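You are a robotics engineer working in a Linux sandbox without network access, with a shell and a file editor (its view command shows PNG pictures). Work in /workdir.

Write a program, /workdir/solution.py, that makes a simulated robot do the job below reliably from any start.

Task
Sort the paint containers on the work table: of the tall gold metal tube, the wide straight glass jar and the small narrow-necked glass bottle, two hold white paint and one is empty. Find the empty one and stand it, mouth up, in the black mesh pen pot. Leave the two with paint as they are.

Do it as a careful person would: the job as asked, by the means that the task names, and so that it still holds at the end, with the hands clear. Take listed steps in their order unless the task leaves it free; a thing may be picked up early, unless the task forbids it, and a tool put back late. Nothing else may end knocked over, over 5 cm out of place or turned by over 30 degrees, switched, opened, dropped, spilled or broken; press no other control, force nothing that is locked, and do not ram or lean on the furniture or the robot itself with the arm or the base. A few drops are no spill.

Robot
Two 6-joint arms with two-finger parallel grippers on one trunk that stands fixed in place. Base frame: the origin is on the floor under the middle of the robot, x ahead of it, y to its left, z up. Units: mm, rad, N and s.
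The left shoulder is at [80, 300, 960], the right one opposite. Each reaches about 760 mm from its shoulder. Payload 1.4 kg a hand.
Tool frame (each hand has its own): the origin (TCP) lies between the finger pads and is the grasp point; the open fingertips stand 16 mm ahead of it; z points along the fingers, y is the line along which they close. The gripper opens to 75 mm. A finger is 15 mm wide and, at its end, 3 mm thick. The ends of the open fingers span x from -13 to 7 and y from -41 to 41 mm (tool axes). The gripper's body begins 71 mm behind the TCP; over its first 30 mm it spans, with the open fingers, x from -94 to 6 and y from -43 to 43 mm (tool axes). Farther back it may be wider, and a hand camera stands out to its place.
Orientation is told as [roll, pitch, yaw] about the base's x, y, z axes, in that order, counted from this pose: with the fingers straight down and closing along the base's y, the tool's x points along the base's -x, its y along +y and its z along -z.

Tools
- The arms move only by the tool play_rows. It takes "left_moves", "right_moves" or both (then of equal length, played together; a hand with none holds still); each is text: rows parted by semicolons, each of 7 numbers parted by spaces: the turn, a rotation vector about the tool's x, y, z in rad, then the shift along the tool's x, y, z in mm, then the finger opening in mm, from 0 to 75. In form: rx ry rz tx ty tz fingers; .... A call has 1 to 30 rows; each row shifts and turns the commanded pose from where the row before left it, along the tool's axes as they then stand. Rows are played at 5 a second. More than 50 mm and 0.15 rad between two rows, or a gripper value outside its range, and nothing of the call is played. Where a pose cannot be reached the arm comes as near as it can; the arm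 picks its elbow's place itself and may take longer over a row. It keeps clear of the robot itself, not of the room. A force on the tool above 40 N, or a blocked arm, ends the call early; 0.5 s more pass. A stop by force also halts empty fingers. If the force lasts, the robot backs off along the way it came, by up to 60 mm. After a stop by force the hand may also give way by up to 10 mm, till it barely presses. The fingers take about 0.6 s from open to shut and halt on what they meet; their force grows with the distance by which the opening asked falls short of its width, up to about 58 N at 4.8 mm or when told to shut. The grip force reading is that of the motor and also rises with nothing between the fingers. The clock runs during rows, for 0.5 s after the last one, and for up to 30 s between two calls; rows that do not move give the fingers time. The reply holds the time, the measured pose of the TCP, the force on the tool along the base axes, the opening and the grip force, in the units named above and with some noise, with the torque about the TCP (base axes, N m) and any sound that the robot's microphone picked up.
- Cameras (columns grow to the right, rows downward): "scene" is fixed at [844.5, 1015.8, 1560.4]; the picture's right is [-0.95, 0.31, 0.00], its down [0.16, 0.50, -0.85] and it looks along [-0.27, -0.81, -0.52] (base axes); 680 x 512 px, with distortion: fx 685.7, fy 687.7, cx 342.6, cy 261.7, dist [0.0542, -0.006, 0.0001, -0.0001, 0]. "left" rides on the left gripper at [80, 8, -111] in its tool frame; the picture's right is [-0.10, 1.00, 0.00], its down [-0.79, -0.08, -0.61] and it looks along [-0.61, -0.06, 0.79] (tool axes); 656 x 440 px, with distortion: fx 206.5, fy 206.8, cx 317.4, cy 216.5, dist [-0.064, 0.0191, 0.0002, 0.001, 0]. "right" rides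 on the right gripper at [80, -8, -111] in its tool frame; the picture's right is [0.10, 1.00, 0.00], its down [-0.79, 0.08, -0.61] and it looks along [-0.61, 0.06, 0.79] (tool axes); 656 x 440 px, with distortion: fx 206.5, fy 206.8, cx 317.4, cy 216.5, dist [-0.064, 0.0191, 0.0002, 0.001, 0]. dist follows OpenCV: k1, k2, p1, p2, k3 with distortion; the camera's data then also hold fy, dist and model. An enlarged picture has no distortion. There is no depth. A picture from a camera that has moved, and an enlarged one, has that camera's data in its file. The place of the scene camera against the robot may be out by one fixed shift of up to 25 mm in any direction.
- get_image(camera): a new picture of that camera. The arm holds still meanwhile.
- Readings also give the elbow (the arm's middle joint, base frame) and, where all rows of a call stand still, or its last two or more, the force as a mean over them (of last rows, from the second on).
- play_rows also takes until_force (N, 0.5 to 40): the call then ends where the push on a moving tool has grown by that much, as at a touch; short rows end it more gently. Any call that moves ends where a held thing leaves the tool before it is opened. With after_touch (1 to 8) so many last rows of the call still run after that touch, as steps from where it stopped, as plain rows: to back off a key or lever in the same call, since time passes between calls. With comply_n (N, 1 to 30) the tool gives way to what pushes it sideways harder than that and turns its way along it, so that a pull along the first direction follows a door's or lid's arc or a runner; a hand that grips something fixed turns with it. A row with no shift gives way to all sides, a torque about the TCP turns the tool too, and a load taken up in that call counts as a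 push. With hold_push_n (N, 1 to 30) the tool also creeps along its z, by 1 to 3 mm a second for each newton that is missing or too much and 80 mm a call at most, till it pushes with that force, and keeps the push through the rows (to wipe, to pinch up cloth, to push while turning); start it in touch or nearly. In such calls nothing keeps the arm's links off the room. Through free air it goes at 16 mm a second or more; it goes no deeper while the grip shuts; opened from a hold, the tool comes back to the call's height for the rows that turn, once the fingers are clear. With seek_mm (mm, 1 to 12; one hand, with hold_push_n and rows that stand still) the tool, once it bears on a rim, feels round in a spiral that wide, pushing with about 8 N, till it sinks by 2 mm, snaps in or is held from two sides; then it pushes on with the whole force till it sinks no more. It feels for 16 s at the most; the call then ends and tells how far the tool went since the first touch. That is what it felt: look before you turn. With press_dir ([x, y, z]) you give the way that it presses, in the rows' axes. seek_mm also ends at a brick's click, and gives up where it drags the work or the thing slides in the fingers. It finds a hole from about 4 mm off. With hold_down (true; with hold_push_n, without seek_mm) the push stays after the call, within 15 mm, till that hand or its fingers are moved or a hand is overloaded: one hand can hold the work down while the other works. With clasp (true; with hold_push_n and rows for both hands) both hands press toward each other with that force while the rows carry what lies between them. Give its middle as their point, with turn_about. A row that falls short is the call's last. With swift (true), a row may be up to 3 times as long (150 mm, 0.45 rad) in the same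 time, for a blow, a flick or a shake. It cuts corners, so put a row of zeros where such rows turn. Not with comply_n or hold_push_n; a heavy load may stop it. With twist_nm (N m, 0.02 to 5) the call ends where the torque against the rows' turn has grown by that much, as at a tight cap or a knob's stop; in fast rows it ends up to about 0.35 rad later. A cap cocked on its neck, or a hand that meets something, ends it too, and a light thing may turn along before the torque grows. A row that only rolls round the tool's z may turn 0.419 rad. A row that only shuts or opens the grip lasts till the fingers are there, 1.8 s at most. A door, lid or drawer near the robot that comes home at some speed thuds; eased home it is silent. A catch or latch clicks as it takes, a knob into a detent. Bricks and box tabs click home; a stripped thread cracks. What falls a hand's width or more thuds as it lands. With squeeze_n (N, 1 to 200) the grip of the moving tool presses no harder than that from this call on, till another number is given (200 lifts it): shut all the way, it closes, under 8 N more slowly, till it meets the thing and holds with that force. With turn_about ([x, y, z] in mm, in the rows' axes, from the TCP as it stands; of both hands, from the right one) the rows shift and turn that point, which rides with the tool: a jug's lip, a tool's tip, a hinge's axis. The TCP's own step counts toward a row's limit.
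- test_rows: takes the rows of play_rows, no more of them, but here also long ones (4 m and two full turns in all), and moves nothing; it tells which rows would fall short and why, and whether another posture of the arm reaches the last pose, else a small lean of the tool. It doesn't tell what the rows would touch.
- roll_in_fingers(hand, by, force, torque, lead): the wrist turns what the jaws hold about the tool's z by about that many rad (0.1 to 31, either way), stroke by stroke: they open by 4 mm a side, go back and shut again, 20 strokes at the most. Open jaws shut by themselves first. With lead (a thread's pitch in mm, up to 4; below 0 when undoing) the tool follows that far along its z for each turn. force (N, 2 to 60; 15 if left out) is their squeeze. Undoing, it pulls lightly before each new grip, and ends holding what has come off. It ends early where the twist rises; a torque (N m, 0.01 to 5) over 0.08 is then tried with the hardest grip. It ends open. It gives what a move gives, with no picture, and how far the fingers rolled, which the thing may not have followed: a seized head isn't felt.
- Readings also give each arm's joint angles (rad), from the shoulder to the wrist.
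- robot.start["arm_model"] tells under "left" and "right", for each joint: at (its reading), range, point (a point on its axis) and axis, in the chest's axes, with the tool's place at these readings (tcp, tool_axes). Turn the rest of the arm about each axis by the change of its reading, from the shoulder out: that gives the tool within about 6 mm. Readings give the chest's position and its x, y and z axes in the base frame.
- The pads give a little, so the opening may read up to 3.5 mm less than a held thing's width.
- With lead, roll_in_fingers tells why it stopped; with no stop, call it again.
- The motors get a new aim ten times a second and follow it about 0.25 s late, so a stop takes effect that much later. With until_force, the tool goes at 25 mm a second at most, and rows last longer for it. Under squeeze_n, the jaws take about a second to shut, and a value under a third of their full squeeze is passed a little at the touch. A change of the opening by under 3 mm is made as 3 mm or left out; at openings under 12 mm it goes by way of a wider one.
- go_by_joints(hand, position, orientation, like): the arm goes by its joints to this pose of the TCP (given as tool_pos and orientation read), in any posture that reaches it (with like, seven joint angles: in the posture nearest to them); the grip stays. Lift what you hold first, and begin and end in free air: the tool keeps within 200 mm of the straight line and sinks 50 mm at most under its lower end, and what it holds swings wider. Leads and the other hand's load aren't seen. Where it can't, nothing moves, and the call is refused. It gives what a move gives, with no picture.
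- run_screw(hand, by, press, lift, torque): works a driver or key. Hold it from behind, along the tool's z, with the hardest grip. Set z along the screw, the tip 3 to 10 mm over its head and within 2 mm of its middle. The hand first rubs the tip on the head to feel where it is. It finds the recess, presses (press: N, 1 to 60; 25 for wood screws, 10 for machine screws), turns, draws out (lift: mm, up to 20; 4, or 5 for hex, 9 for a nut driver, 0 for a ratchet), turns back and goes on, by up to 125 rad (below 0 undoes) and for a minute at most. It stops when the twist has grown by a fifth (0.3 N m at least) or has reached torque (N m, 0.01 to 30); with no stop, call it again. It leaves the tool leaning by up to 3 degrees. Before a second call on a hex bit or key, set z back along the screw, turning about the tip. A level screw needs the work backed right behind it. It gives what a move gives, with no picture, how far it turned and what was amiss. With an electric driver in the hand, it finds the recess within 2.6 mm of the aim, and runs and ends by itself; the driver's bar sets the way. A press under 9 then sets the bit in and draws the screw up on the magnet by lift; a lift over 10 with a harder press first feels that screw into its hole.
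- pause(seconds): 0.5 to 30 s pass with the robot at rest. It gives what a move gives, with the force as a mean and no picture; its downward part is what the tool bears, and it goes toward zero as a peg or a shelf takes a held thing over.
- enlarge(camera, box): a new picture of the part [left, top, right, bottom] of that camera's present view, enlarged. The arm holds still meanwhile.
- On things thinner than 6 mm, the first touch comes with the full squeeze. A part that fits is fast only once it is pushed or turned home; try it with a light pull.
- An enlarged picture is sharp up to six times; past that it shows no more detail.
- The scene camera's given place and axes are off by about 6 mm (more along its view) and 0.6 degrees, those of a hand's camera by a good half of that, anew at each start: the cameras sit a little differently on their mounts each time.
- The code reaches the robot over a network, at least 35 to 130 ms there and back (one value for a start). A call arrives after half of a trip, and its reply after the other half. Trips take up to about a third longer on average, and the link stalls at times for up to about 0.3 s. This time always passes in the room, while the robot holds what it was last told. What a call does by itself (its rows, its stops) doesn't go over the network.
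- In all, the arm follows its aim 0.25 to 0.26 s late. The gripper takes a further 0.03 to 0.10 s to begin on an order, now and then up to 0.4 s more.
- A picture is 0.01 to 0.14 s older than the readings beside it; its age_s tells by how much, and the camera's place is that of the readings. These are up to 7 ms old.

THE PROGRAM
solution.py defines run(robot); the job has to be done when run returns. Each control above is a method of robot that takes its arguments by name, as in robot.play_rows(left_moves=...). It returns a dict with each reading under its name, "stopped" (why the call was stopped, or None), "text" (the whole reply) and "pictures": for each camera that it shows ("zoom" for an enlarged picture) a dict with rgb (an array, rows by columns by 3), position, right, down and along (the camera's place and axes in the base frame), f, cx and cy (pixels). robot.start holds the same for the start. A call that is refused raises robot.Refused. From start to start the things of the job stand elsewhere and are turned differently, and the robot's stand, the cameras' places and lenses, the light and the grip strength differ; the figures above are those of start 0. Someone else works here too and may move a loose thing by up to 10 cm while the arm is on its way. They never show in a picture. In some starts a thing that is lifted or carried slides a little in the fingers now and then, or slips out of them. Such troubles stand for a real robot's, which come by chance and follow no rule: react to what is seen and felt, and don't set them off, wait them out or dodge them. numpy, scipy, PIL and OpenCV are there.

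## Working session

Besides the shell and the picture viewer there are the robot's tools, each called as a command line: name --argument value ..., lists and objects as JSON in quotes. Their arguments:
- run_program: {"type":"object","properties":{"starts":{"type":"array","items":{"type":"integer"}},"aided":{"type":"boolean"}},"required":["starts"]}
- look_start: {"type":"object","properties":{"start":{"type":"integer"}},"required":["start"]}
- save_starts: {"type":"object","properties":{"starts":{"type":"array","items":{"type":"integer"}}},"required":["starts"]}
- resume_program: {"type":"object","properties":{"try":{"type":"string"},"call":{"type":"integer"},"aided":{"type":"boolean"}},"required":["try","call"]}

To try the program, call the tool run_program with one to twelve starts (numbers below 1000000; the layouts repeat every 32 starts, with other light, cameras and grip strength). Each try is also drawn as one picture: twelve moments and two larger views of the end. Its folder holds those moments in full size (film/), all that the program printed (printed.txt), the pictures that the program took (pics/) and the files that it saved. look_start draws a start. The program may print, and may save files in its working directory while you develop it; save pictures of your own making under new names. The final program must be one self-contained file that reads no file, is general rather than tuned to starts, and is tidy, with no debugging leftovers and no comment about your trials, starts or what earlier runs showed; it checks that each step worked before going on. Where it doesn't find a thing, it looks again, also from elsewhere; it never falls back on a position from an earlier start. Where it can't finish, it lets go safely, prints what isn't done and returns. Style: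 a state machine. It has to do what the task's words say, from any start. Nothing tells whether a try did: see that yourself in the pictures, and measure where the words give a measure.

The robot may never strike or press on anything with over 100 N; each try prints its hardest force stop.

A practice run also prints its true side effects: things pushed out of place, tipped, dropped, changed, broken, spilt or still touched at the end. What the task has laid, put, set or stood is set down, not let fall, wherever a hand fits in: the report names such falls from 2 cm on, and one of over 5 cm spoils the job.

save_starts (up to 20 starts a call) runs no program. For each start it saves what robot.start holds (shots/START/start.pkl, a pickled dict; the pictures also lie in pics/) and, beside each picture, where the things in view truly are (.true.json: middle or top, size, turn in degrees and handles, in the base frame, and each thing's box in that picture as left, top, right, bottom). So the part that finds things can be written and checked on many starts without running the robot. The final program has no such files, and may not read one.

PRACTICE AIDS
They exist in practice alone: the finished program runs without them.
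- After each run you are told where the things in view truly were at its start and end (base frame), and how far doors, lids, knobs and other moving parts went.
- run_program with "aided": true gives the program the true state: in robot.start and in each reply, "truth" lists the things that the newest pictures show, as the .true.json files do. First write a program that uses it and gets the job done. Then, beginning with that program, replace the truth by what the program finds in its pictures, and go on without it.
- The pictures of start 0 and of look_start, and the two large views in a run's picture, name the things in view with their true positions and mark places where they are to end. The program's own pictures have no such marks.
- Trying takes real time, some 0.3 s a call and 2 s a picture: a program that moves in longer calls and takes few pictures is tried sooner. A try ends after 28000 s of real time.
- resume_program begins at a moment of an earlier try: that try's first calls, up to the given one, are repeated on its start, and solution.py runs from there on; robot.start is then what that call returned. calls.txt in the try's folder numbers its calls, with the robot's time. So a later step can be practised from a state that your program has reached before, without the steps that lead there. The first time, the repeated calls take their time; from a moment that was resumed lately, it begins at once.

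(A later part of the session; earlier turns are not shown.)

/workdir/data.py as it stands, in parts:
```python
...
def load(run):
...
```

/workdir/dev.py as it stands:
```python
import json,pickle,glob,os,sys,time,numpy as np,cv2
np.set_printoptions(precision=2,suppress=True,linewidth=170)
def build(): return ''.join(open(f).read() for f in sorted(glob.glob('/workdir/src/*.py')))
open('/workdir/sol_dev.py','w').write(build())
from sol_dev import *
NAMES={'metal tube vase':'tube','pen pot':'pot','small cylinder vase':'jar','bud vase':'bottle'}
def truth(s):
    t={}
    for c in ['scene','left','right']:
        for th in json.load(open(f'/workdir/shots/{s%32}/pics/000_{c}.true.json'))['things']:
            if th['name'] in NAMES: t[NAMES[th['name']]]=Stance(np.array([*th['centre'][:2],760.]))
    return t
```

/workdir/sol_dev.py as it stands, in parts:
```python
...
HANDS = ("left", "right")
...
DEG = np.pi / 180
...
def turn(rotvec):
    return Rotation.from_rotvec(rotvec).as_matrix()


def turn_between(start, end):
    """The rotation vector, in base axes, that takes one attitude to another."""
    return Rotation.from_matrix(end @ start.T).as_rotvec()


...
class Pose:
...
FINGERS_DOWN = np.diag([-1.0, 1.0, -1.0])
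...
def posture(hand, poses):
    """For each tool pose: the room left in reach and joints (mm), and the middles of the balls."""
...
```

run_program --starts '[2,3,6,9,10,11,12,13,14,23,36,8]' --aided true

```text
start 2: the program ran to its end; ended at 72 s after 75 calls; force stops 0; side effects: none; picture: runs/008_start2/film.png
truly, at the start (base frame, mm): metal tube vase middle [581.0, 75.0, 865.0], turned 175.0 degrees; pen pot middle [729.0, 31.0, 809.0], turned 148.0 degrees; bud vase middle [485.0, -120.0, 835.0], turned 55.0 degrees; small cylinder vase middle [589.0, 295.0, 837.0], turned -34.0 degrees; stapler arm middle [650.0, -201.0, 801.0], turned to -0.0 degrees (shut 0.0, open 9.0); stapler middle [650.0, -200.0, 776.0], turned -96.0 degrees; message card middle [720.0, 270.0, 760.0], its own corners [[779.0, 314.0, 760.0], [653.0, 301.0, 760.0], [661.0, 226.0, 760.0], [787.0, 239.0, 760.0]], 100% lying open; tape dispenser middle [740.0, -200.0, 796.0], turned -80.0 degrees
truly, at the end (base frame, mm): metal tube vase middle [737.0, 29.0, 869.0], turned -178.0 degrees; pen pot middle [729.0, 31.0, 809.0], turned 148.0 degrees; bud vase middle [485.0, -120.0, 835.0], turned 55.0 degrees; small cylinder vase middle [589.0, 295.0, 837.0], turned -34.0 degrees; stapler arm middle [650.0, -201.0, 801.0], turned to -0.0 degrees (shut 0.0, open 9.0); stapler middle [650.0, -200.0, 776.0], turned -96.0 degrees; tape dispenser middle [740.0, -200.0, 796.0], turned -80.0 degrees; ball of twine middle [860.0, -70.0, 795.0], turned -90.0 degrees; small spray bottle middle [880.0, -220.0, 872.0], turned -180.0 degrees; small spray bottle trigger middle [911.0, -220.0, 940.0], turned to -0.0 degrees (shut 0.0, open 20.0)
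truly, parts that move: stapler arm turns from 0 (shut) to 9 (open) degrees: -0 at the start, -0 to -0 on the way, -0 at the end; small spray bottle trigger turns from 0 (shut) to 20 (open) degrees: -0 at the start, -0 to -0 on the way, -0 at the end
Done: the empty tube stands mouth up in the pen pot.
RAI SUR PLA APP REA GRA LIF CAR ALI INS REL VER

start 3: the program ran to its end; ended at 106 s after 112 calls; force stops 0; side effects: none; picture: runs/008_start3/film.png
truly, at the start (base frame, mm): metal tube vase middle [528.0, 123.0, 865.0], turned -85.0 degrees; pen pot middle [619.0, -17.0, 809.0], turned -4.0 degrees; bud vase middle [490.0, 21.0, 835.0], turned -55.0 degrees; small cylinder vase middle [536.0, 313.0, 837.0], turned -93.0 degrees; stapler arm middle [650.0, -201.0, 801.0], turned to -0.0 degrees (shut 0.0, open 9.0); stapler middle [650.0, -200.0, 776.0], turned -96.0 degrees; message card middle [720.0, 270.0, 760.0], its own corners [[779.0, 314.0, 760.0], [653.0, 301.0, 760.0], [661.0, 226.0, 760.0], [787.0, 239.0, 760.0]], 100% lying open; tape dispenser middle [740.0, -200.0, 796.0], turned -80.0 degrees
truly, at the end (base frame, mm): metal tube vase middle [621.0, -18.0, 869.0], turned -97.0 degrees; pen pot middle [619.0, -17.0, 809.0], turned -4.0 degrees; bud vase middle [490.0, 21.0, 835.0], turned -55.0 degrees; small cylinder vase middle [536.0, 313.0, 837.0], turned -93.0 degrees; stapler arm middle [650.0, -201.0, 801.0], turned to -0.0 degrees (shut 0.0, open 9.0); stapler middle [650.0, -200.0, 776.0], turned -96.0 degrees; tape dispenser middle [740.0, -200.0, 796.0], turned -80.0 degrees
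truly, parts that move: stapler arm turns from 0 (shut) to 9 (open) degrees: -0 at the start, -0 to -0 on the way, -0 at the end; small spray bottle trigger turns from 0 (shut) to 20 (open) degrees: -0 at the start, -0 to -0 on the way, -0 at the end
   STOPPED 35 stopped in row 4 (right hand): the held thing left the tool; the commanded pose is now the measured one
PUT_BACK was cut short: stopped in row 4 (right hand): the held thing left the tool; the commanded pose is now the measured one
Done: the empty tube stands mouth up in the pen pot.
RAI SUR PLA APP REA GRA LIF PUT REC SUR PLA APP REA GRA LIF CAR ALI INS REL VER

start 6: the program ran to its end; ended at 73 s after 75 calls; force stops 0; side effects: none; picture: runs/008_start6/film.png
truly, at the start (base frame, mm): metal tube vase middle [581.0, 7.0, 865.0], turned 54.0 degrees; pen pot middle [714.0, -152.0, 809.0], turned 140.0 degrees; bud vase middle [545.0, -232.0, 835.0], turned -34.0 degrees; small cylinder vase middle [553.0, 199.0, 837.0], turned 20.0 degrees; stapler arm middle [700.0, -301.0, 801.0], turned to -0.0 degrees (shut 0.0, open 9.0); stapler middle [700.0, -300.0, 776.0], turned -96.0 degrees; tape dispenser middle [790.0, -300.0, 796.0], turned -80.0 degrees; message card middle [770.0, 170.0, 760.0], its own corners [[829.0, 214.0, 760.0], [703.0, 201.0, 760.0], [711.0, 126.0, 760.0], [837.0, 139.0, 760.0]], 100% lying open
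truly, at the end (base frame, mm): metal tube vase middle [729.0, -148.0, 869.0], turned 19.0 degrees; pen pot middle [719.0, -151.0, 809.0], turned 140.0 degrees; bud vase middle [545.0, -232.0, 835.0], turned -34.0 degrees; small cylinder vase middle [553.0, 199.0, 837.0], turned 20.0 degrees; message card middle [770.0, 170.0, 760.0], its own corners [[829.0, 214.0, 760.0], [703.0, 201.0, 760.0], [711.0, 126.0, 760.0], [837.0, 139.0, 760.0]], 100% lying open; stapler arm middle [700.0, -301.0, 801.0], turned to -0.0 degrees (shut 0.0, open 9.0)
truly, parts that move: stapler arm turns from 0 (shut) to 9 (open) degrees: -0 at the start, -0 to -0 on the way, -0 at the end; small spray bottle trigger turns from 0 (shut) to 20 (open) degrees: -0 at the start, -0 to -0 on the way, -0 at the end
Done: the empty tube stands mouth up in the pen pot.
RAI SUR PLA APP REA GRA LIF CAR ALI INS REL VER

start 9: the program ran to its end; ended at 124 s after 116 calls; force stops 0; side effects: none; picture: runs/008_start9/film.png
truly, at the start (base frame, mm): metal tube vase middle [504.0, 50.0, 865.0], turned -16.0 degrees; pen pot middle [684.0, 31.0, 809.0], turned 133.0 degrees; bud vase middle [491.0, -195.0, 835.0], turned -62.0 degrees; small cylinder vase middle [562.0, 218.0, 837.0], turned -133.0 degrees; stapler arm middle [650.0, -201.0, 801.0], turned to -0.0 degrees (shut 0.0, open 9.0); stapler middle [650.0, -200.0, 776.0], turned -96.0 degrees; message card middle [720.0, 270.0, 760.0], its own corners [[779.0, 314.0, 760.0], [653.0, 301.0, 760.0], [661.0, 226.0, 760.0], [787.0, 239.0, 760.0]], 100% lying open; tape dispenser middle [740.0, -200.0, 796.0], turned -80.0 degrees
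truly, at the end (base frame, mm): metal tube vase middle [689.0, 30.0, 869.0], turned -35.0 degrees; pen pot middle [684.0, 31.0, 809.0], turned 133.0 degrees; bud vase middle [491.0, -195.0, 835.0], turned -62.0 degrees; small cylinder vase middle [562.0, 218.0, 837.0], turned -133.0 degrees; stapler arm middle [650.0, -201.0, 801.0], turned to -0.0 degrees (shut 0.0, open 9.0); stapler middle [650.0, -200.0, 776.0], turned -96.0 degrees; tape dispenser middle [740.0, -200.0, 796.0], turned -80.0 degrees; small spray bottle middle [880.0, -220.0, 872.0], turned -180.0 degrees; ball of twine middle [860.0, -70.0, 795.0], turned -90.0 degrees
truly, parts that move: stapler arm turns from 0 (shut) to 9 (open) degrees: -0 at the start, -0 to -0 on the way, -0 at the end; small spray bottle trigger turns from 0 (shut) to 20 (open) degrees: -0 at the start, -0 to -0 on the way, -0 at the end
Done: the empty tube stands mouth up in the pen pot.
RAI SUR PLA APP REA GRA LIF PUT PLA APP REA GRA LIF CAR ALI INS REL VER

start 10: the program ran to its end; ended at 65 s after 72 calls; force stops 0; side effects: none; picture: runs/008_start10/film.png
truly, at the start (base frame, mm): metal tube vase middle [589.0, 20.0, 865.0], turned -17.0 degrees; pen pot middle [690.0, -53.0, 809.0], turned 164.0 degrees; bud vase middle [487.0, 14.0, 835.0], turned 151.0 degrees; small cylinder vase middle [546.0, 294.0, 837.0], turned -161.0 degrees; stapler arm middle [650.0, -251.0, 801.0], turned to -0.0 degrees (shut 0.0, open 9.0); stapler middle [650.0, -250.0, 776.0], turned -96.0 degrees; message card middle [720.0, 220.0, 760.0], its own corners [[779.0, 264.0, 760.0], [653.0, 251.0, 760.0], [661.0, 176.0, 760.0], [787.0, 189.0, 760.0]], 100% lying open; tape dispenser middle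 [740.0, -250.0, 796.0], turned -80.0 degrees
truly, at the end (base frame, mm): metal tube vase middle [701.0, -51.0, 869.0], turned -57.0 degrees; pen pot middle [691.0, -53.0, 809.0], turned 164.0 degrees; bud vase middle [487.0, 14.0, 835.0], turned 151.0 degrees; small cylinder vase middle [546.0, 294.0, 837.0], turned -161.0 degrees; message card middle [720.0, 220.0, 760.0], its own corners [[779.0, 264.0, 760.0], [653.0, 251.0, 760.0], [661.0, 176.0, 760.0], [787.0, 189.0, 760.0]], 100% lying open; stapler arm middle [650.0, -251.0, 801.0], turned to -0.0 degrees (shut 0.0, open 9.0); stapler middle [650.0, -250.0, 776.0], turned -96.0 degrees
truly, parts that move: stapler arm turns from 0 (shut) to 9 (open) degrees: -0 at the start, -0 to -0 on the way, -0 at the end; small spray bottle trigger turns from 0 (shut) to 20 (open) degrees: -0 at the start, -0 to -0 on the way, -0 at the end
Done: the empty tube stands mouth up in the pen pot.
RAI SUR PLA APP REA GRA LIF CAR ALI INS REL VER

start 11: the program ran to its end; ended at 72 s after 74 calls; force stops 0; side effects: none; picture: runs/008_start11/film.png
truly, at the start (base frame, mm): metal tube vase middle [637.0, 121.0, 865.0], turned 84.0 degrees; pen pot middle [606.0, -32.0, 809.0], turned 61.0 degrees; bud vase middle [499.0, -149.0, 835.0], turned 22.0 degrees; small cylinder vase middle [552.0, 271.0, 837.0], turned -15.0 degrees; stapler arm middle [650.0, -201.0, 801.0], turned to -0.0 degrees (shut 0.0, open 9.0); stapler middle [650.0, -200.0, 776.0], turned -96.0 degrees; message card middle [720.0, 270.0, 760.0], its own corners [[779.0, 314.0, 760.0], [653.0, 301.0, 760.0], [661.0, 226.0, 760.0], [787.0, 239.0, 760.0]], 100% lying open; tape dispenser middle [740.0, -200.0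, 796.0], turned -80.0 degrees
truly, at the end (base frame, mm): metal tube vase middle [610.0, -34.0, 869.0], turned 37.0 degrees; pen pot middle [606.0, -32.0, 809.0], turned 61.0 degrees; bud vase middle [499.0, -149.0, 835.0], turned 22.0 degrees; small cylinder vase middle [552.0, 271.0, 837.0], turned -15.0 degrees; stapler arm middle [650.0, -201.0, 801.0], turned to -0.0 degrees (shut 0.0, open 9.0); stapler middle [650.0, -200.0, 776.0], turned -96.0 degrees; tape dispenser middle [740.0, -200.0, 796.0], turned -80.0 degrees
truly, parts that move: stapler arm turns from 0 (shut) to 9 (open) degrees: -0 at the start, -0 to -0 on the way, -0 at the end; small spray bottle trigger turns from 0 (shut) to 20 (open) degrees: -0 at the start, -0 to -0 on the way, -0 at the end
Done: the empty tube stands mouth up in the pen pot.
RAI SUR PLA APP REA GRA LIF CAR ALI INS REL VER

start 12: the program ran to its end; ended at 62 s after 67 calls; force stops 0; side effects: none; picture: runs/008_start12/film.png
truly, at the start (base frame, mm): metal tube vase middle [537.0, 199.0, 865.0], turned -11.0 degrees; pen pot middle [626.0, 37.0, 809.0], turned 169.0 degrees; bud vase middle [494.0, 87.0, 835.0], turned 161.0 degrees; small cylinder vase middle [580.0, 327.0, 837.0], turned -71.0 degrees; stapler arm middle [650.0, -201.0, 801.0], turned to -0.0 degrees (shut 0.0, open 9.0); stapler middle [650.0, -200.0, 776.0], turned -96.0 degrees; message card middle [720.0, 270.0, 760.0], its own corners [[779.0, 314.0, 760.0], [653.0, 301.0, 760.0], [661.0, 226.0, 760.0], [787.0, 239.0, 760.0]], 100% lying open; tape dispenser middle [740.0, -200.0, 796.0], turned -80.0 degrees
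truly, at the end (base frame, mm): metal tube vase middle [632.0, 33.0, 869.0], turned -43.0 degrees; pen pot middle [626.0, 37.0, 809.0], turned 169.0 degrees; bud vase middle [494.0, 87.0, 835.0], turned 161.0 degrees; small cylinder vase middle [580.0, 327.0, 837.0], turned -71.0 degrees; stapler arm middle [650.0, -201.0, 801.0], turned to -0.0 degrees (shut 0.0, open 9.0); stapler middle [650.0, -200.0, 776.0], turned -96.0 degrees; tape dispenser middle [740.0, -200.0, 796.0], turned -80.0 degrees
truly, parts that move: stapler arm turns from 0 (shut) to 9 (open) degrees: -0 at the start, -0 to -0 on the way, -0 at the end; small spray bottle trigger turns from 0 (shut) to 20 (open) degrees: -0 at the start, -0 to -0 on the way, -0 at the end
Done: the empty tube stands mouth up in the pen pot.
RAI SUR PLA APP REA GRA LIF CAR ALI INS REL VER

start 13: the program ran to its end; ended at 212 s after 194 calls; force stops 0; side effects: pen pot was pushed out of place; picture: runs/008_start13/film.png
truly, at the start (base frame, mm): metal tube vase middle [601.0, 56.0, 865.0], turned 92.0 degrees; pen pot middle [710.0, -10.0, 809.0], turned 79.0 degrees; bud vase middle [501.0, -180.0, 835.0], turned -129.0 degrees; small cylinder vase middle [439.0, 255.0, 837.0], turned 101.0 degrees; stapler arm middle [600.0, -301.0, 801.0], turned to -0.0 degrees (shut 0.0, open 9.0); stapler middle [600.0, -300.0, 776.0], turned -96.0 degrees; tape dispenser middle [690.0, -300.0, 796.0], turned -80.0 degrees; message card middle [670.0, 170.0, 760.0], its own corners [[729.0, 214.0, 760.0], [603.0, 201.0, 760.0], [611.0, 126.0, 760.0], [737.0, 139.0, 760.0]], 100% lying open; small spray bottle middle [830.0, -320.0, 872.0], turned -180.0 degrees; ball of twine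 middle [810.0, -170.0, 795.0], turned -90.0 degrees
truly, at the end (base frame, mm): metal tube vase middle [726.0, 40.0, 784.0], turned 103.0 degrees; pen pot middle [772.0, -29.0, 809.0], turned 58.0 degrees; bud vase middle [501.0, -180.0, 835.0], turned -129.0 degrees; small cylinder vase middle [439.0, 255.0, 837.0], turned 101.0 degrees; stapler arm middle [600.0, -301.0, 801.0], turned to -0.0 degrees (shut 0.0, open 9.0); stapler middle [600.0, -300.0, 776.0], turned -96.0 degrees; message card middle [670.0, 170.0, 760.0], its own corners [[729.0, 214.0, 760.0], [603.0, 201.0, 760.0], [611.0, 126.0, 760.0], [737.0, 139.0, 760.0]], 100% lying open; tape dispenser middle [690.0, -300.0, 796.0], turned -80.0 degrees
truly, parts that move: stapler arm turns from 0 (shut) to 9 (open) degrees: -0 at the start, -0 to -0 on the way, -0 at the end; small spray bottle trigger turns from 0 (shut) to 20 (open) degrees: -0 at the start, -0 to -0 on the way, -0 at the end
   STOPPED 39 stopped in row 10 (right hand): the held thing left the tool; the commanded pose is now the measured one
   TEXT 39 heard: thud
CARRY was cut short: stopped in row 10 (right hand): the held thing left the tool; the commanded pose is now the measured one
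Not done: the empty container isn't in the pen pot, because the tube isn't seen standing on the table.
RAI SUR PLA APP REA GRA LIF CAR REC SUR PLA APP REA SUR PLA APP REA SUR PLA APP REA SUR PLA APP REA SUR

start 14: the program ran to its end; ended at 80 s after 84 calls; force stops 0; side effects: none; picture: runs/008_start14/film.png
truly, at the start (base frame, mm): metal tube vase middle [591.0, 31.0, 865.0], turned 0.0 degrees; pen pot middle [696.0, -88.0, 809.0], turned 146.0 degrees; bud vase middle [550.0, -208.0, 835.0], turned -61.0 degrees; small cylinder vase middle [515.0, 340.0, 837.0], turned 25.0 degrees; stapler arm middle [650.0, -251.0, 801.0], turned to -0.0 degrees (shut 0.0, open 9.0); stapler middle [650.0, -250.0, 776.0], turned -96.0 degrees; message card middle [720.0, 220.0, 760.0], its own corners [[779.0, 264.0, 760.0], [653.0, 251.0, 760.0], [661.0, 176.0, 760.0], [787.0, 189.0, 760.0]], 100% lying open; tape dispenser middle [740.0, -250.0, 796.0], turned -80.0 degrees
truly, at the end (base frame, mm): metal tube vase middle [703.0, -86.0, 869.0], turned -34.0 degrees; pen pot middle [696.0, -88.0, 809.0], turned 146.0 degrees; bud vase middle [550.0, -208.0, 835.0], turned -61.0 degrees; small cylinder vase middle [515.0, 340.0, 837.0], turned 25.0 degrees; message card middle [720.0, 220.0, 760.0], its own corners [[779.0, 264.0, 760.0], [653.0, 251.0, 760.0], [661.0, 176.0, 760.0], [787.0, 189.0, 760.0]], 100% lying open; stapler arm middle [650.0, -251.0, 801.0], turned to -0.0 degrees (shut 0.0, open 9.0); stapler middle [650.0, -250.0, 776.0], turned -96.0 degrees
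truly, parts that move: stapler arm turns from 0 (shut) to 9 (open) degrees: -0 at the start, -0 to -0 on the way, -0 at the end; small spray bottle trigger turns from 0 (shut) to 20 (open) degrees: -0 at the start, -0 to -0 on the way, -0 at the end
Done: the empty tube stands mouth up in the pen pot.
RAI SUR PLA APP REA GRA LIF CAR ALI INS REL VER

start 23: the program ran to its end; ended at 68 s after 70 calls; force stops 0; side effects: none; picture: runs/008_start23/film.png
truly, at the start (base frame, mm): metal tube vase middle [563.0, 170.0, 865.0], turned 170.0 degrees; pen pot middle [760.0, 27.0, 809.0], turned -125.0 degrees; bud vase middle [573.0, 47.0, 835.0], turned 19.0 degrees; small cylinder vase middle [602.0, 378.0, 837.0], turned 160.0 degrees; stapler arm middle [700.0, -201.0, 801.0], turned to -0.0 degrees (shut 0.0, open 9.0); stapler middle [700.0, -200.0, 776.0], turned -96.0 degrees; message card middle [770.0, 270.0, 760.0], its own corners [[829.0, 314.0, 760.0], [703.0, 301.0, 760.0], [711.0, 226.0, 760.0], [837.0, 239.0, 760.0]], 100% lying open; tape dispenser middle [790.0, -200.0, 796.0], turned -80.0 degrees
truly, at the end (base frame, mm): metal tube vase middle [768.0, 23.0, 869.0], turned -178.0 degrees; pen pot middle [760.0, 27.0, 809.0], turned -125.0 degrees; bud vase middle [573.0, 47.0, 835.0], turned 19.0 degrees; small cylinder vase middle [602.0, 378.0, 837.0], turned 160.0 degrees; stapler arm middle [700.0, -201.0, 801.0], turned to -0.0 degrees (shut 0.0, open 9.0); stapler middle [700.0, -200.0, 776.0], turned -96.0 degrees; tape dispenser middle [790.0, -200.0, 796.0], turned -80.0 degrees; ball of twine middle [910.0, -70.0, 795.0], turned -90.0 degrees; small spray bottle middle [930.0, -220.0, 872.0],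 turned -180.0 degrees; small spray bottle trigger middle [961.0, -220.0, 940.0], turned to -0.0 degrees (shut 0.0, open 20.0)
truly, parts that move: stapler arm turns from 0 (shut) to 9 (open) degrees: -0 at the start, -0 to -0 on the way, -0 at the end; small spray bottle trigger turns from 0 (shut) to 20 (open) degrees: -0 at the start, -0 to -0 on the way, -0 at the end
Done: the empty tube stands mouth up in the pen pot.
RAI SUR PLA APP REA GRA LIF CAR ALI INS REL VER

start 36: the program ran to its end; ended at 77 s after 83 calls; force stops 0; side effects: none; picture: runs/008_start36/film.png
truly, at the start (base frame, mm): metal tube vase middle [493.0, 95.0, 865.0], turned -56.0 degrees; pen pot middle [609.0, 25.0, 809.0], turned 140.0 degrees; bud vase middle [493.0, -19.0, 835.0], turned 21.0 degrees; small cylinder vase middle [560.0, 230.0, 837.0], turned 42.0 degrees; stapler arm middle [650.0, -301.0, 801.0], turned to -0.0 degrees (shut 0.0, open 9.0); stapler middle [650.0, -300.0, 776.0], turned -96.0 degrees; tape dispenser middle [740.0, -300.0, 796.0], turned -80.0 degrees; message card middle [720.0, 170.0, 760.0], its own corners [[779.0, 214.0, 760.0], [653.0, 201.0, 760.0], [661.0, 126.0, 760.0], [787.0, 139.0, 760.0]], 100% lying open
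truly, at the end (base frame, mm): metal tube vase middle [613.0, 19.0, 869.0], turned -34.0 degrees; pen pot middle [609.0, 25.0, 809.0], turned 140.0 degrees; bud vase middle [493.0, -19.0, 835.0], turned 21.0 degrees; small cylinder vase middle [560.0, 230.0, 837.0], turned 42.0 degrees
truly, parts that move: stapler arm turns from 0 (shut) to 9 (open) degrees: -0 at the start, -0 to -0 on the way, -0 at the end; small spray bottle trigger turns from 0 (shut) to 20 (open) degrees: -0 at the start, -0 to -0 on the way, -0 at the end
Done: the empty tube stands mouth up in the pen pot.
RAI SUR PLA APP REA GRA LIF CAR ALI INS REL VER

start 8: the program ran to its end; ended at 82 s after 82 calls; force stops 0; side effects: none; picture: runs/008_start8/film.png
truly, at the start (base frame, mm): metal tube vase middle [584.0, 277.0, 865.0], turned 139.0 degrees; pen pot middle [687.0, -50.0, 809.0], turned 11.0 degrees; bud vase middle [487.0, 12.0, 835.0], turned 0.0 degrees; small cylinder vase middle [501.0, 161.0, 837.0], turned -137.0 degrees; stapler arm middle [650.0, -201.0, 801.0], turned to -0.0 degrees (shut 0.0, open 9.0); stapler middle [650.0, -200.0, 776.0], turned -96.0 degrees; message card middle [720.0, 270.0, 760.0], its own corners [[779.0, 314.0, 760.0], [653.0, 301.0, 760.0], [661.0, 226.0, 760.0], [787.0, 239.0, 760.0]], 100% lying open; tape dispenser middle [740.0, -200.0, 796.0], turned -80.0 degrees
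truly, at the end (base frame, mm): metal tube vase middle [689.0, -50.0, 869.0], turned 154.0 degrees; pen pot middle [687.0, -50.0, 809.0], turned 11.0 degrees; bud vase middle [487.0, 12.0, 835.0], turned 0.0 degrees; small cylinder vase middle [501.0, 161.0, 837.0], turned -137.0 degrees; stapler arm middle [650.0, -201.0, 801.0], turned to -0.0 degrees (shut 0.0, open 9.0); stapler middle [650.0, -200.0, 776.0], turned -96.0 degrees; tape dispenser middle [740.0, -200.0, 796.0], turned -80.0 degrees; small spray bottle middle [880.0, -220.0, 872.0], turned -180.0 degrees; ball of twine middle [860.0, -70.0, 795.0], turned -90.0 degrees; small spray bottle trigger middle [911.0, -220.0, 940.0], turned to -0.0 degrees (shut 0.0, open 20.0); message card middle [720.0, 270.0, 760.0], its own corners [[779.0, 314.0, 760.0], [653.0, 301.0, 760.0], [661.0, 226.0, 760.0], [787.0, 239.0, 760.0]], 100% lying open
truly, parts that move: stapler arm turns from 0 (shut) to 9 (open) degrees: -0 at the start, -0 to -0 on the way, -0 at the end; small spray bottle trigger turns from 0 (shut) to 20 (open) degrees: -0 at the start, -0 to -0 on the way, -0 at the end
Done: the empty tube stands mouth up in the pen pot.
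RAI SUR PLA APP REA GRA LIF CAR CAR ALI INS REL VER
```

View /workdir/runs/008_start13/film.png

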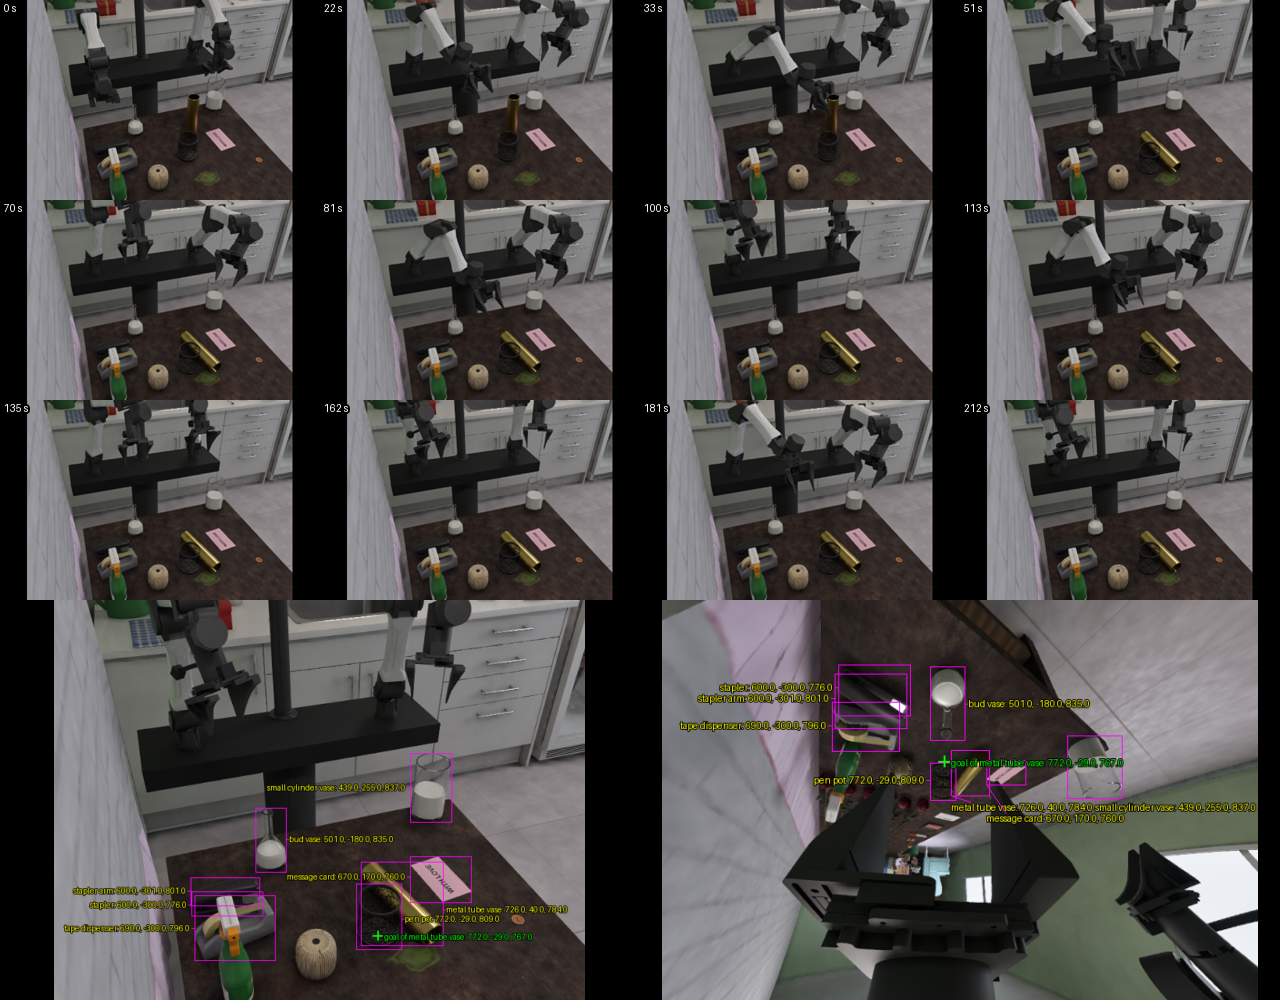

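```bash
cd /workdir; cut -c1-190 runs/008_start13/detail.txt | head -50; echo; cut -c1-190 runs/008_start3/detail.txt | sed -n 6,28p;  echo; cut -c1-190 runs/008_start9/detail.txt | sed -n 12,28p
```

```text
== RAISE call 0 t 0.0
== SURVEY call 2 t 3.3
   PLACE tube [617.  29. 760.] s7l8r4 was -
   PLACE bottle [ 493. -167.  760.] s8l9r9 was -
   PLACE bottle [ 520. -231.  760.] s8l9r9 was s8l9r9
   PLACE jar [452. 251. 760.] s5l9r4 was -
   PLACE pot [719. -15. 760.] s7r5 was -
  L0 c7 | t s7l8r4 604 51 (3 -5) z-0 t0 (-0 t0) | b s8l9r9 502 -187 (1 -7) | j s5l9r4 440 255 (1 -0) | p s7r5   716 -15 (6 -5)
== PLAN call 7 t 7.9
== APPROACH call 8 t 16.9 right h146 p5 lean 7
  L1 c12 | t s7l7r8 602 52 (1 -4) z0 t0 (0 t0) | b s9l9r8 500 -187 (-1 -7) | j s5r4   438 255 (-1 -0) | p s7l5r5 713 -14 (3 -4)
  L2 c16 | t s7l7r7 600 52 (-1 -4) z1 t0 (1 t0) | b s9l9   498 -185 (-3 -5) | j s5r5   437 254 (-2 -1) | p s7l5r4 710 -13 (0 -3)
  L3 c20 | t s7l7r7 599 53 (-2 -3) z1 t0 (1 t0) | b s8l8   497 -184 (-4 -4) | j s6     437 254 (-2 -1) | p s7l7r5 709 -12 (-1 -2)
== REACH call 20 t 24.7
  L4 c23 | t r8s8   599 53 (-2 -3) z1 t0 (1 t0) | b        498 -185 (-3 -5) | j s5     438 253 (-1 -2) | p r6s8   709 -13 (-1 -3)
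  L5 c26 | t r7s8   600 53 (-1 -3) z1 t0 (1 t0) | b        498 -185 (-3 -5) | j s5     439 253 (-0 -2) | p r6s8   710 -13 (-0 -3)
== GRASP call 26 t 29.3
== LIFT call 28 t 32.6
  L6 c34 | t s8l7r5 601 50 (-1 -3) z31 t1 (2 t1) | b l6     498 -184 (-3 -4) | j s5     439 253 (0 -2) | p s8l7r7 710 -12 (-0 -2) ov 66
== CARRY call 34 t 36.5
  L7 c38 | t s8l8r6 594 44 (-1 -4) z89 t0 (2 t0) | b s8l9   498 -184 (-3 -4) | j s5     439 253 (0 -2) | p s7l7   709 -12 (-1 -2) ov 66
== RECOVER call 39 t 44.2
== SURVEY call 42 t 48.7
   PLACE bottle [ 465. -166.  760.] s9l9r9 was s9
   PLACE pot [761. -26. 760.] s6l3r3 was r3
  L8 c47 | t        632 -0 (-94 -40) z0 t0 (81 t91) | b s9l9r9 500 -185 (-1 -5) | j s6l8r4 438 252 (-1 -3) | p s6l3r3 770 -33 (-2 -4)
  L9 c51 | t        632 -0 (-94 -40) z0 t0 (81 t91) | b s9l8r9 501 -186 (-0 -6) | j s6l9r4 438 253 (-1 -2) | p s6l3r3 770 -33 (-2 -4)
  L10 c56 | t r5     640 -0 (-86 -40) z2 t10 (81 t91) | b s9l9r8 498 -186 (-3 -6) | j s6l8r7 436 252 (-3 -3) | p s6l5r3 768 -33 (-4 -4)
== PLAN call 56 t 64.7
== APPROACH call 57 t 70.5 right h146 p5 lean 10
  L11 c61 | t r4     640 3 (-86 -37) z2 t10 (81 t91) | b s9l9r7 497 -184 (-4 -4) | j s6r7   436 254 (-3 -1) | p s6l4r4 767 -31 (-5 -2)
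  L12 c65 | t        638 3 (-88 -37) z2 t11 (81 t91) | b s8l9   496 -184 (-5 -4) | j s6     435 254 (-4 -1) | p s6l3r4 765 -30 (-7 -1)
  L13 c69 | t        638 3 (-88 -37) z2 t11 (81 t91) | b s8l9   497 -184 (-4 -4) | j s6     434 254 (-5 -1) | p s6l4r4 764 -29 (-8 -0)
== REACH call 69 t 78.7
  L14 c73 | t        638 3 (-88 -37) z2 t11 (81 t91) | b s8     497 -184 (-4 -4) | j s5     435 253 (-4 -2) | p r5s6   765 -30 (-7 -1)
  L15 c76 | t        638 3 (-88 -37) z2 t11 (81 t91) | b s8l9   496 -184 (-5 -4) | j s6     435 254 (-4 -1) | p s6l4   765 -30 (-7 -1)
== SURVEY call 77 t 85.3
  L16 c82 | t        638 1 (-88 -39) z2 t11 (81 t91) | b s9l9r9 495 -186 (-6 -6) | j s6l9r5 432 253 (-7 -2) | p s6l3r3 765 -32 (-7 -3)
  L17 c86 | t        638 2 (-88 -38) z2 t11 (81 t91) | b s9l9r8 495 -186 (-6 -6) | j s5l9r4 432 254 (-7 -1) | p s6l3r3 765 -32 (-7 -3)
  L18 c91 | t r5     639 -0 (-87 -40) z2 t11 (81 t91) | b s8l9r8 496 -185 (-5 -5) | j s5l8r6 433 255 (-6 -0) | p s6l6r4 766 -32 (-6 -3)
== PLAN call 91 t 102.1
== APPROACH call 92 t 107.6 right h170 p5 lean 10
  L19 c96 | t        639 1 (-87 -39) z2 t11 (81 t91) | b s9l9   495 -184 (-6 -4) | j s6     433 256 (-6 1) | p s6l4r4 766 -30 (-6 -1)
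  L20 c100 | t        639 1 (-87 -39) z2 t11 (81 t91) | b s9l9   494 -184 (-7 -4) | j s6     433 256 (-6 1) | p s6l4r4 765 -30 (-7 -1)
== REACH call 100 t 112.9
  L21 c104 | t        639 1 (-87 -39) z2 t11 (81 t91) | b s8     495 -184 (-6 -4) | j s5     433 255 (-6 0) | p r5s6   765 -30 (-7 -1)
  L22 c107 | t        639 1 (-87 -39) z2 t11 (81 t91) | b s8l9   495 -184 (-6 -4) | j s6     433 255 (-6 0) | p s6l3r5 765 -30 (-7 -1)
== SURVEY call 108 t 120.4
  L23 c113 | t        639 -0 (-87 -40) z2 t11 (81 t91) | b s9l9r9 496 -185 (-5 -5) | j s6l9r5 432 254 (-7 -1) | p s6l3r3 765 -32 (-7 -3)
  L24 c117 | t        639 -0 (-87 -40) z2 t11 (81 t91) | b s8l8r9 496 -185 (-5 -5) | j s5l9r4 432 256 (-7 1) | p s6l3r4 766 -32 (-6 -3)

   PLACE bottle [499.  27. 760.] l9r8 was -
   PLACE jar [533. 329. 760.] s6l8r4 was -
   PLACE pot [621.  -9. 760.] s7l3r6 was -
  L0 c7 | t s9l7r6 531 125 (3 2) z-0 t0 (-0 t0) | b l9r8   492 23 (2 2) | j s6l8r4 540 321 (4 8) | p s7l3r6 624 -16 (5 1)
== PLAN call 7 t 7.7
== APPROACH call 8 t 16.2 right h170 p20 lean 0
  L1 c12 | t s9l7r6 527 125 (-1 2) z-0 t0 (-0 t0) | b s4l9r9 489 23 (-1 2) | j s6r4   535 320 (-1 7) | p s7r5   622 -16 (3 1)
  L2 c16 | t s9l7r8 525 126 (-3 3) z-0 t0 (-0 t0) | b s5l9r4 488 24 (-2 3) | j s6r5   533 321 (-3 8) | p s7r7   619 -15 (-0 2)
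  L3 c20 | t s8l7r7 526 126 (-2 3) z-0 t1 (-0 t0) | b s4l9   488 24 (-2 3) | j s6r7   533 321 (-3 8) | p s7r4   618 -14 (-1 3)
== REACH call 20 t 23.7
  L4 c23 | t r6s9   527 125 (-1 2) z-0 t1 (-0 t0) | b s5     488 24 (-2 3) | j r7s6   534 319 (-2 6) | p r4s7   618 -14 (-1 3)
  L5 c26 | t r8s9   526 126 (-2 3) z0 t0 (0 t0) | b s5     488 25 (-2 4) | j r7s6   534 318 (-2 5) | p r5s7   618 -14 (-1 3)
== GRASP call 26 t 27.9
== LIFT call 28 t 30.7
  L6 c34 | t s9l9r7 519 119 (-3 2) z6 t2 (-0 t1) | b s5l9   485 25 (-5 4) | j s6r4   533 317 (-3 4) | p s7r6   618 -14 (-1 3) ov 18
== PUT_BACK call 34 t 34.9
== RECOVER call 35 t 38.0
== SURVEY call 38 t 42.3
  L7 c43 | t s9l8r5 542 132 (-3 2) z-0 t1 (-0 t0) | b s4l9r9 486 25 (-4 4) | j s6l8r5 533 319 (-3 6) | p s7l5r6 618 -14 (-1 3)
== PLAN call 43 t 48.6
== APPROACH call 44 t 53.2 left h146 p20 lean 4
  L8 c48 | t s9l8r8 540 133 (-5 3) z0 t1 (0 t0) | b s4l9r8 486 26 (-4 5) | j s6r5   532 320 (-4 7) | p s7r5   618 -14 (-1 3)
  L9 c52 | t s9l9r8 540 133 (-5 3) z0 t1 (0 t0) | b s4l9r9 486 26 (-4 5) | j s6r5   532 320 (-4 7) | p s7l2r5 619 -14 (-0 3)

  L1 c12 | t s9l8r9 502 54 (-2 4) z0 t0 (0 t0) | b s8l8   490 -192 (-1 3) | j s7l7r6 563 223 (1 5) | p s7l5r6 683 37 (-1 6)
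  L2 c16 | t s9l9r8 500 55 (-4 5) z0 t0 (0 t0) | b s8l8   488 -191 (-3 4) | j s7l8r7 561 224 (-1 6) | p s7l2r5 680 37 (-4 6)
  L3 c20 | t s8l8r7 500 54 (-4 4) z0 t0 (0 t0) | b s8l5   489 -191 (-2 4) | j s7l4r5 560 223 (-2 5) | p s7r5   680 36 (-4 5)
== REACH call 20 t 25.8
  L4 c23 | t l9s9   501 54 (-3 4) z0 t0 (0 t0) | b        489 -191 (-2 4) | j l5s7   560 222 (-2 4) | p s8     680 37 (-4 6)
  L5 c26 | t l9s9   501 55 (-3 5) z0 t0 (0 t0) | b        490 -191 (-1 4) | j l5s7   560 222 (-2 4) | p s8     680 37 (-4 6)
== GRASP call 26 t 31.7
== LIFT call 28 t 35.4
  L6 c34 | t s8l7r9 494 57 (-1 5) z8 t1 (-1 t1) | b        490 -191 (-1 4) | j s7l6r6 561 221 (-1 3) | p s6r6   683 36 (-1 5) ov 46
  L7 c40 | t s8l6r9 503 56 (-2 5) z0 t2 (-1 t2) | b        490 -191 (-1 4) | j s7r5   562 220 (-0 2) | p r6     683 36 (-1 5) ov 5
== PUT_BACK call 40 t 45.6
  L8 c44 | t s8l8r9 495 60 (-3 4) z3 t2 (-0 t2) | b s8     490 -191 (-1 4) | j s7r6   562 220 (-0 2) | p s7r5   682 36 (-2 5) ov 4
  L9 c54 | t s9l8r7 511 46 (-1 3) z1 t0 (1 t0) | b        490 -191 (-1 4) | j s7l6r3 562 219 (0 1) | p s8r7   683 35 (-1 4)
== PLAN call 54 t 61.3
== APPROACH call 55 t 66.3 left h146 p5 lean 0
  L10 c59 | t s8l9r7 512 45 (-0 2) z0 t0 (0 t0) | b s8l3   492 -192 (1 3) | j s7l9   563 219 (1 1) | p s7r6   683 35 (-1 4)
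== REACH call 59 t 67.8
```

```bash
cd /workdir && cat > showlog.py <<'E'
from dev import *
def pose_of(o,h): return Pose(np.array(o[h+'_tool_pos'],float),Rotation.from_euler('xyz',o[h+'_orientation']).as_matrix()@FINGERS_DOWN)
if __name__=='__main__':
    L=pickle.load(open(sys.argv[1]+'/log.pkl','rb'));a,b=int(sys.argv[2]),int(sys.argv[3])
    cmd={h:pose_of(L[0][2],h) for h in HANDS}
    for i,(n,k,o,tag) in enumerate(L):
        tr=[t for t in o.get('truth',[]) if t['name']=='metal tube vase']
        if n!='play_rows':
            if tr and a<=i<=b and L[i-1][0]=='play_rows': print('     tube',np.array(tr[0]['centre']),'tilt',tr[0]['tilt'])
            continue
        for h in HANDS:
            if h+'_moves' not in k: continue
            rows=[np.array(r.split(),float) for r in k[h+'_moves'].split(';')]
            for r in rows: cmd[h]=cmd[h]@Pose(r[3:6],turn(r[:3]))
            p=pose_of(o,h)
            if a<=i<=b: print(i,tag[:4],h[0],len(rows),'t%.1f'%o['time'],'pos',p.pos.round(0),'lead',(cmd[h].pos-p.pos).round(0),(turn_between(p.rot,cmd[h].rot)/DEG).round(0),'F',np.round(o[h+'_ft_force']),'room %.0f'%posture(h,[p])[0][0],'op',o[h+'_opening'],o[h+'_grip_force'],*(('tube',np.array(tr[0]['centre']),tr[0]['tilt']) if tr else ()))
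            if o['stopped'] or 'out of reach' in o['text']: cmd[h]=p;print('   reset')
E
python showlog.py runs/008_start13 26 42; echo; python showlog.py runs/008_start3 26 38; echo;python showlog.py runs/008_start9 26 52; for s in 2 6 10 11 12 14 23 36 8; do echo -n "$s: "; grep -o 'ov [0-9]*' runs/008_start$s/detail.txt | tr -d 'ov\n'; grep 'APPROACH' runs/008_start$s/detail.txt | cut -d' ' -f7-; done
```

```text
27 GRAS r 1 t31.1 pos [599.  54. 918.] lead [ 3. -1. -4.] [-0.  0. -0.] F [-1. -0.  0.] room 125 op 58.0 0.0 tube [601.  56. 865.] 0
28 GRAS r 1 t32.6 pos [599.  54. 919.] lead [ 3. -1. -4.] [-0.  0. -0.] F [-2. -2.  1.] room 125 op 46.0 58.9 tube [602.  54. 865.] 1
29 LIFT r 4 t34.1 pos [596.  51. 921.] lead [ 5.  2. 27.] [ 2. -3. -0.] F [-2. -1. -3.] room 126 op 46.0 59.6 tube [596.  50. 866.] 4
30 LIFT r 4 t35.5 pos [598.  52. 936.] lead [ 5.  3. 36.] [ 3. -4. -0.] F [-1. -1. -3.] room 125 op 46.0 58.8 tube [599.  51. 881.] 2
31 LIFT r 2 t36.5 pos [599.  54. 949.] lead [ 5.  3. 34.] [ 3. -4. -0.] F [ 0. -0. -4.] room 124 op 46.0 59.2 tube [602.  53. 894.] 1
     tube [602.  53. 894.] tilt 1
35 CARR r 7 t39.9 pos [ 592.   49. 1007.] lead [ 1.  1. 32.] [ 3. -3. -0.] F [ 1.  1. -4.] room 122 op 46.0 59.1 tube [595.  48. 951.] 0
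     tube [595.  48. 952.] tilt 0
39 CARR r 13 t44.2 pos [ 615.   -3. 1097.] lead [27. -7. -6.] [ 0. -1. -2.] F [1. 0. 0.] room 112 op 0.0 45.2 tube [726.  42. 784.] 90
   reset
40 RECO r 1 t45.4 pos [ 615.   -3. 1097.] lead [ 0. -0.  0.] [-0. -0.  0.] F [-0. -0.  1.] room 111 op 56.0 0.0 tube [726.  41. 784.] 90
41 RECO r 1 t46.4 pos [ 615.   -3. 1097.] lead [0. 0. 0.] [-0. -0.  0.] F [-1.  0. -1.] room 112 op 75.0 0.1 tube [726.  40. 784.] 91
42 RECO r 8 t48.7 pos [ 537.  -29. 1089.] lead [-3.  0.  7.] [ 0. -1. -0.] F [4. 2. 0.] room 162 op 75.0 0.0 tube [726.  40. 784.] 91

27 GRAS r 1 t29.3 pos [524. 128. 944.] lead [ 2.  1. -5.] [-0.  0.  0.] F [-4. -3. -0.] room 99 op 58.0 0.0 tube [528. 123. 865.] 0
28 GRAS r 1 t30.7 pos [524. 129. 944.] lead [ 2.  1. -6.] [-0.  0.  0.] F [-3. -2.  1.] room 99 op 46.4 54.3 tube [529. 121. 865.] 1
29 LIFT r 4 t32.1 pos [522. 126. 946.] lead [ 3.  5. 26.] [ 3. -2.  0.] F [-1. -0. -3.] room 89 op 46.4 53.8 tube [523. 115. 866.] 4
30 LIFT r 4 t34.0 pos [524. 130. 974.] lead [ 3.  4. 24.] [ 3. -3.  0.] F [0. 0. 1.] room 87 op 45.0 55.0 tube [520. 115. 868.] 1
31 LIFT r 2 t34.9 pos [524. 131. 976.] lead [ 3.  3. 25.] [ 3. -3. -0.] F [ 6.  7. -2.] room 86 op 45.0 55.2 tube [521. 116. 870.] 1
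     tube [522. 117. 871.] tilt 1
35 PUT_ r 4 t38.0 pos [ 541.  136. 1027.] lead [-1.  3. -7.] [-0.  0.  0.] F [ 1. -0.  0.] room 48 op 0.0 41.9 tube [543. 130. 865.] 1
   reset
36 RECO r 1 t39.2 pos [ 541.  136. 1027.] lead [-0.  0.  0.] [0. 0. 0.] F [1. 2. 1.] room 49 op 56.4 0.0 tube [545. 130. 865.] 0
37 RECO r 1 t40.1 pos [ 541.  136. 1027.] lead [ 0. -0.  0.] [-0. -0. -0.] F [-0.  1.  0.] room 49 op 75.0 0.0 tube [545. 130. 865.] 0
38 RECO r 8 t42.3 pos [ 464.  119. 1047.] lead [-2. -1.  7.] [ 1. -1. -0.] F [3. 5. 1.] room 90 op 75.0 0.0 tube [545. 130. 865.] 0

27 GRAS l 1 t33.8 pos [508.  50. 917.] lead [ 2. -0. -3.] [ 0.  0. -0.] F [-2.  0.  1.] room 61 op 58.1 0.1 tube [504.  50. 865.] 0
28 GRAS l 1 t35.4 pos [508.  50. 918.] lead [ 1. -0. -4.] [ 0.  0. -0.] F [-3.  0.  1.] room 61 op 45.6 57.9 tube [504.  50. 865.] 0
29 LIFT l 4 t37.4 pos [508.  51. 937.] lead [ 2. -1. 11.] [-1. -1. -0.] F [ 0. -1. -0.] room 90 op 44.4 58.0 tube [495.  53. 866.] 2
30 LIFT l 2 t38.4 pos [507.  51. 941.] lead [ 4. -2. 19.] [-2. -2. -0.] F [-0. -0. -4.] room 93 op 44.4 57.6 tube [495.  53. 869.] 2
31 LIFT l 2 t39.5 pos [508.  51. 946.] lead [ 4. -3. 22.] [-3. -3. -0.] F [ 0. -1. -4.] room 92 op 44.4 57.7 tube [495.  52. 874.] 1
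     tube [495.  52. 874.] tilt 1
35 LIFT l 4 t43.5 pos [511.  51. 980.] lead [ 3. -0. 14.] [-2. -1. -0.] F [-0. -1. -4.] room 112 op 44.6 58.4 tube [506.  50. 866.] 2
36 LIFT l 2 t44.6 pos [512.  52. 979.] lead [2. 0. 8.] [-1. -1.  0.] F [-1. -1. -4.] room 117 op 44.6 57.9 tube [505.  51. 866.] 2
37 LIFT l 2 t45.6 pos [511.  52. 979.] lead [1. 1. 2.] [0. 0. 0.] F [ 0. -0. -1.] room 117 op 44.6 57.8 tube [505.  51. 866.] 2
     tube [505.  51. 866.] tilt 2
41 PUT_ l 3 t49.8 pos [511.  52. 984.] lead [ 4. -1. 21.] [-2. -3.  0.] F [ 0.  1. -8.] room 128 op 44.6 58.2 tube [496.  57. 871.] 4
     tube [497.  56. 868.] tilt 2
45 PUT_ l 3 t53.4 pos [516.  50. 992.] lead [ 5. -1. 11.] [-2. -2.  0.] F [-1.  1. -2.] room 130 op 44.4 57.9 tube [505.  50. 876.] 1
46 PUT_ l 2 t54.5 pos [517.  50. 984.] lead [ 4. -2. 11.] [-2. -2.  0.] F [-3.  2. -1.] room 129 op 44.4 57.7 tube [505.  50. 869.] 0
47 PUT_ l 3 t55.7 pos [518.  48. 981.] lead [2. 0. 3.] [-1. -1.  0.] F [-0. -1.  2.] room 130 op 44.4 57.5 tube [508.  47. 866.] 1
48 PUT_ l 3 t57.0 pos [520.  48. 980.] lead [ 1.  0. -4.] [-1.  0.  0.] F [-2.  1.  3.] room 129 op 44.4 57.7 tube [510.  46. 866.] 2
49 PUT_ l 1 t58.0 pos [520.  48. 980.] lead [ 1.  0. -4.] [-0.  0.  0.] F [-2.  1.  2.] room 129 op 56.4 0.1 tube [512.  43. 865.] 0
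50 PUT_ l 1 t59.1 pos [520.  48. 981.] lead [ 1.  1. -5.] [0. 0. 0.] F [-0. -1.  3.] room 129 op 74.9 0.0 tube [512.  43. 865.] 0
51 PUT_ l 8 t61.3 pos [438.  47. 978.] lead [-2. -0.  5.] [-1. -1.  0.] F [ 5. -4. -3.] room 83 op 74.9 0.0 tube [512.  43. 865.] 0
     tube [512.  43. 865.] tilt 0
2:  31 31 25 17 18 18 18 19 16left h146 p10 lean 7
6:  43 43 43 43 43 43 43 44right h170 p25 lean 10
10:  45 45 43 42 42 42 43 43right h170 p25 lean 10
11:  65 64 65 65 64 83 82 75left h146 p15 lean 0
12:  41 40 37 36 37 37 37 41left h170 p20 lean 7
14:  83 83 87 87 86 86 85 84 77 91right h132 p15 lean 7
23:  40 40 37 36 36 36 37 39left h170 p10 lean 10
36:  42 34 34 33 33 33 33 41left h170 p20 lean 0
8:  77 48 54 54 54 51 48 47 45 45 58left h132 p10 lean 4
```

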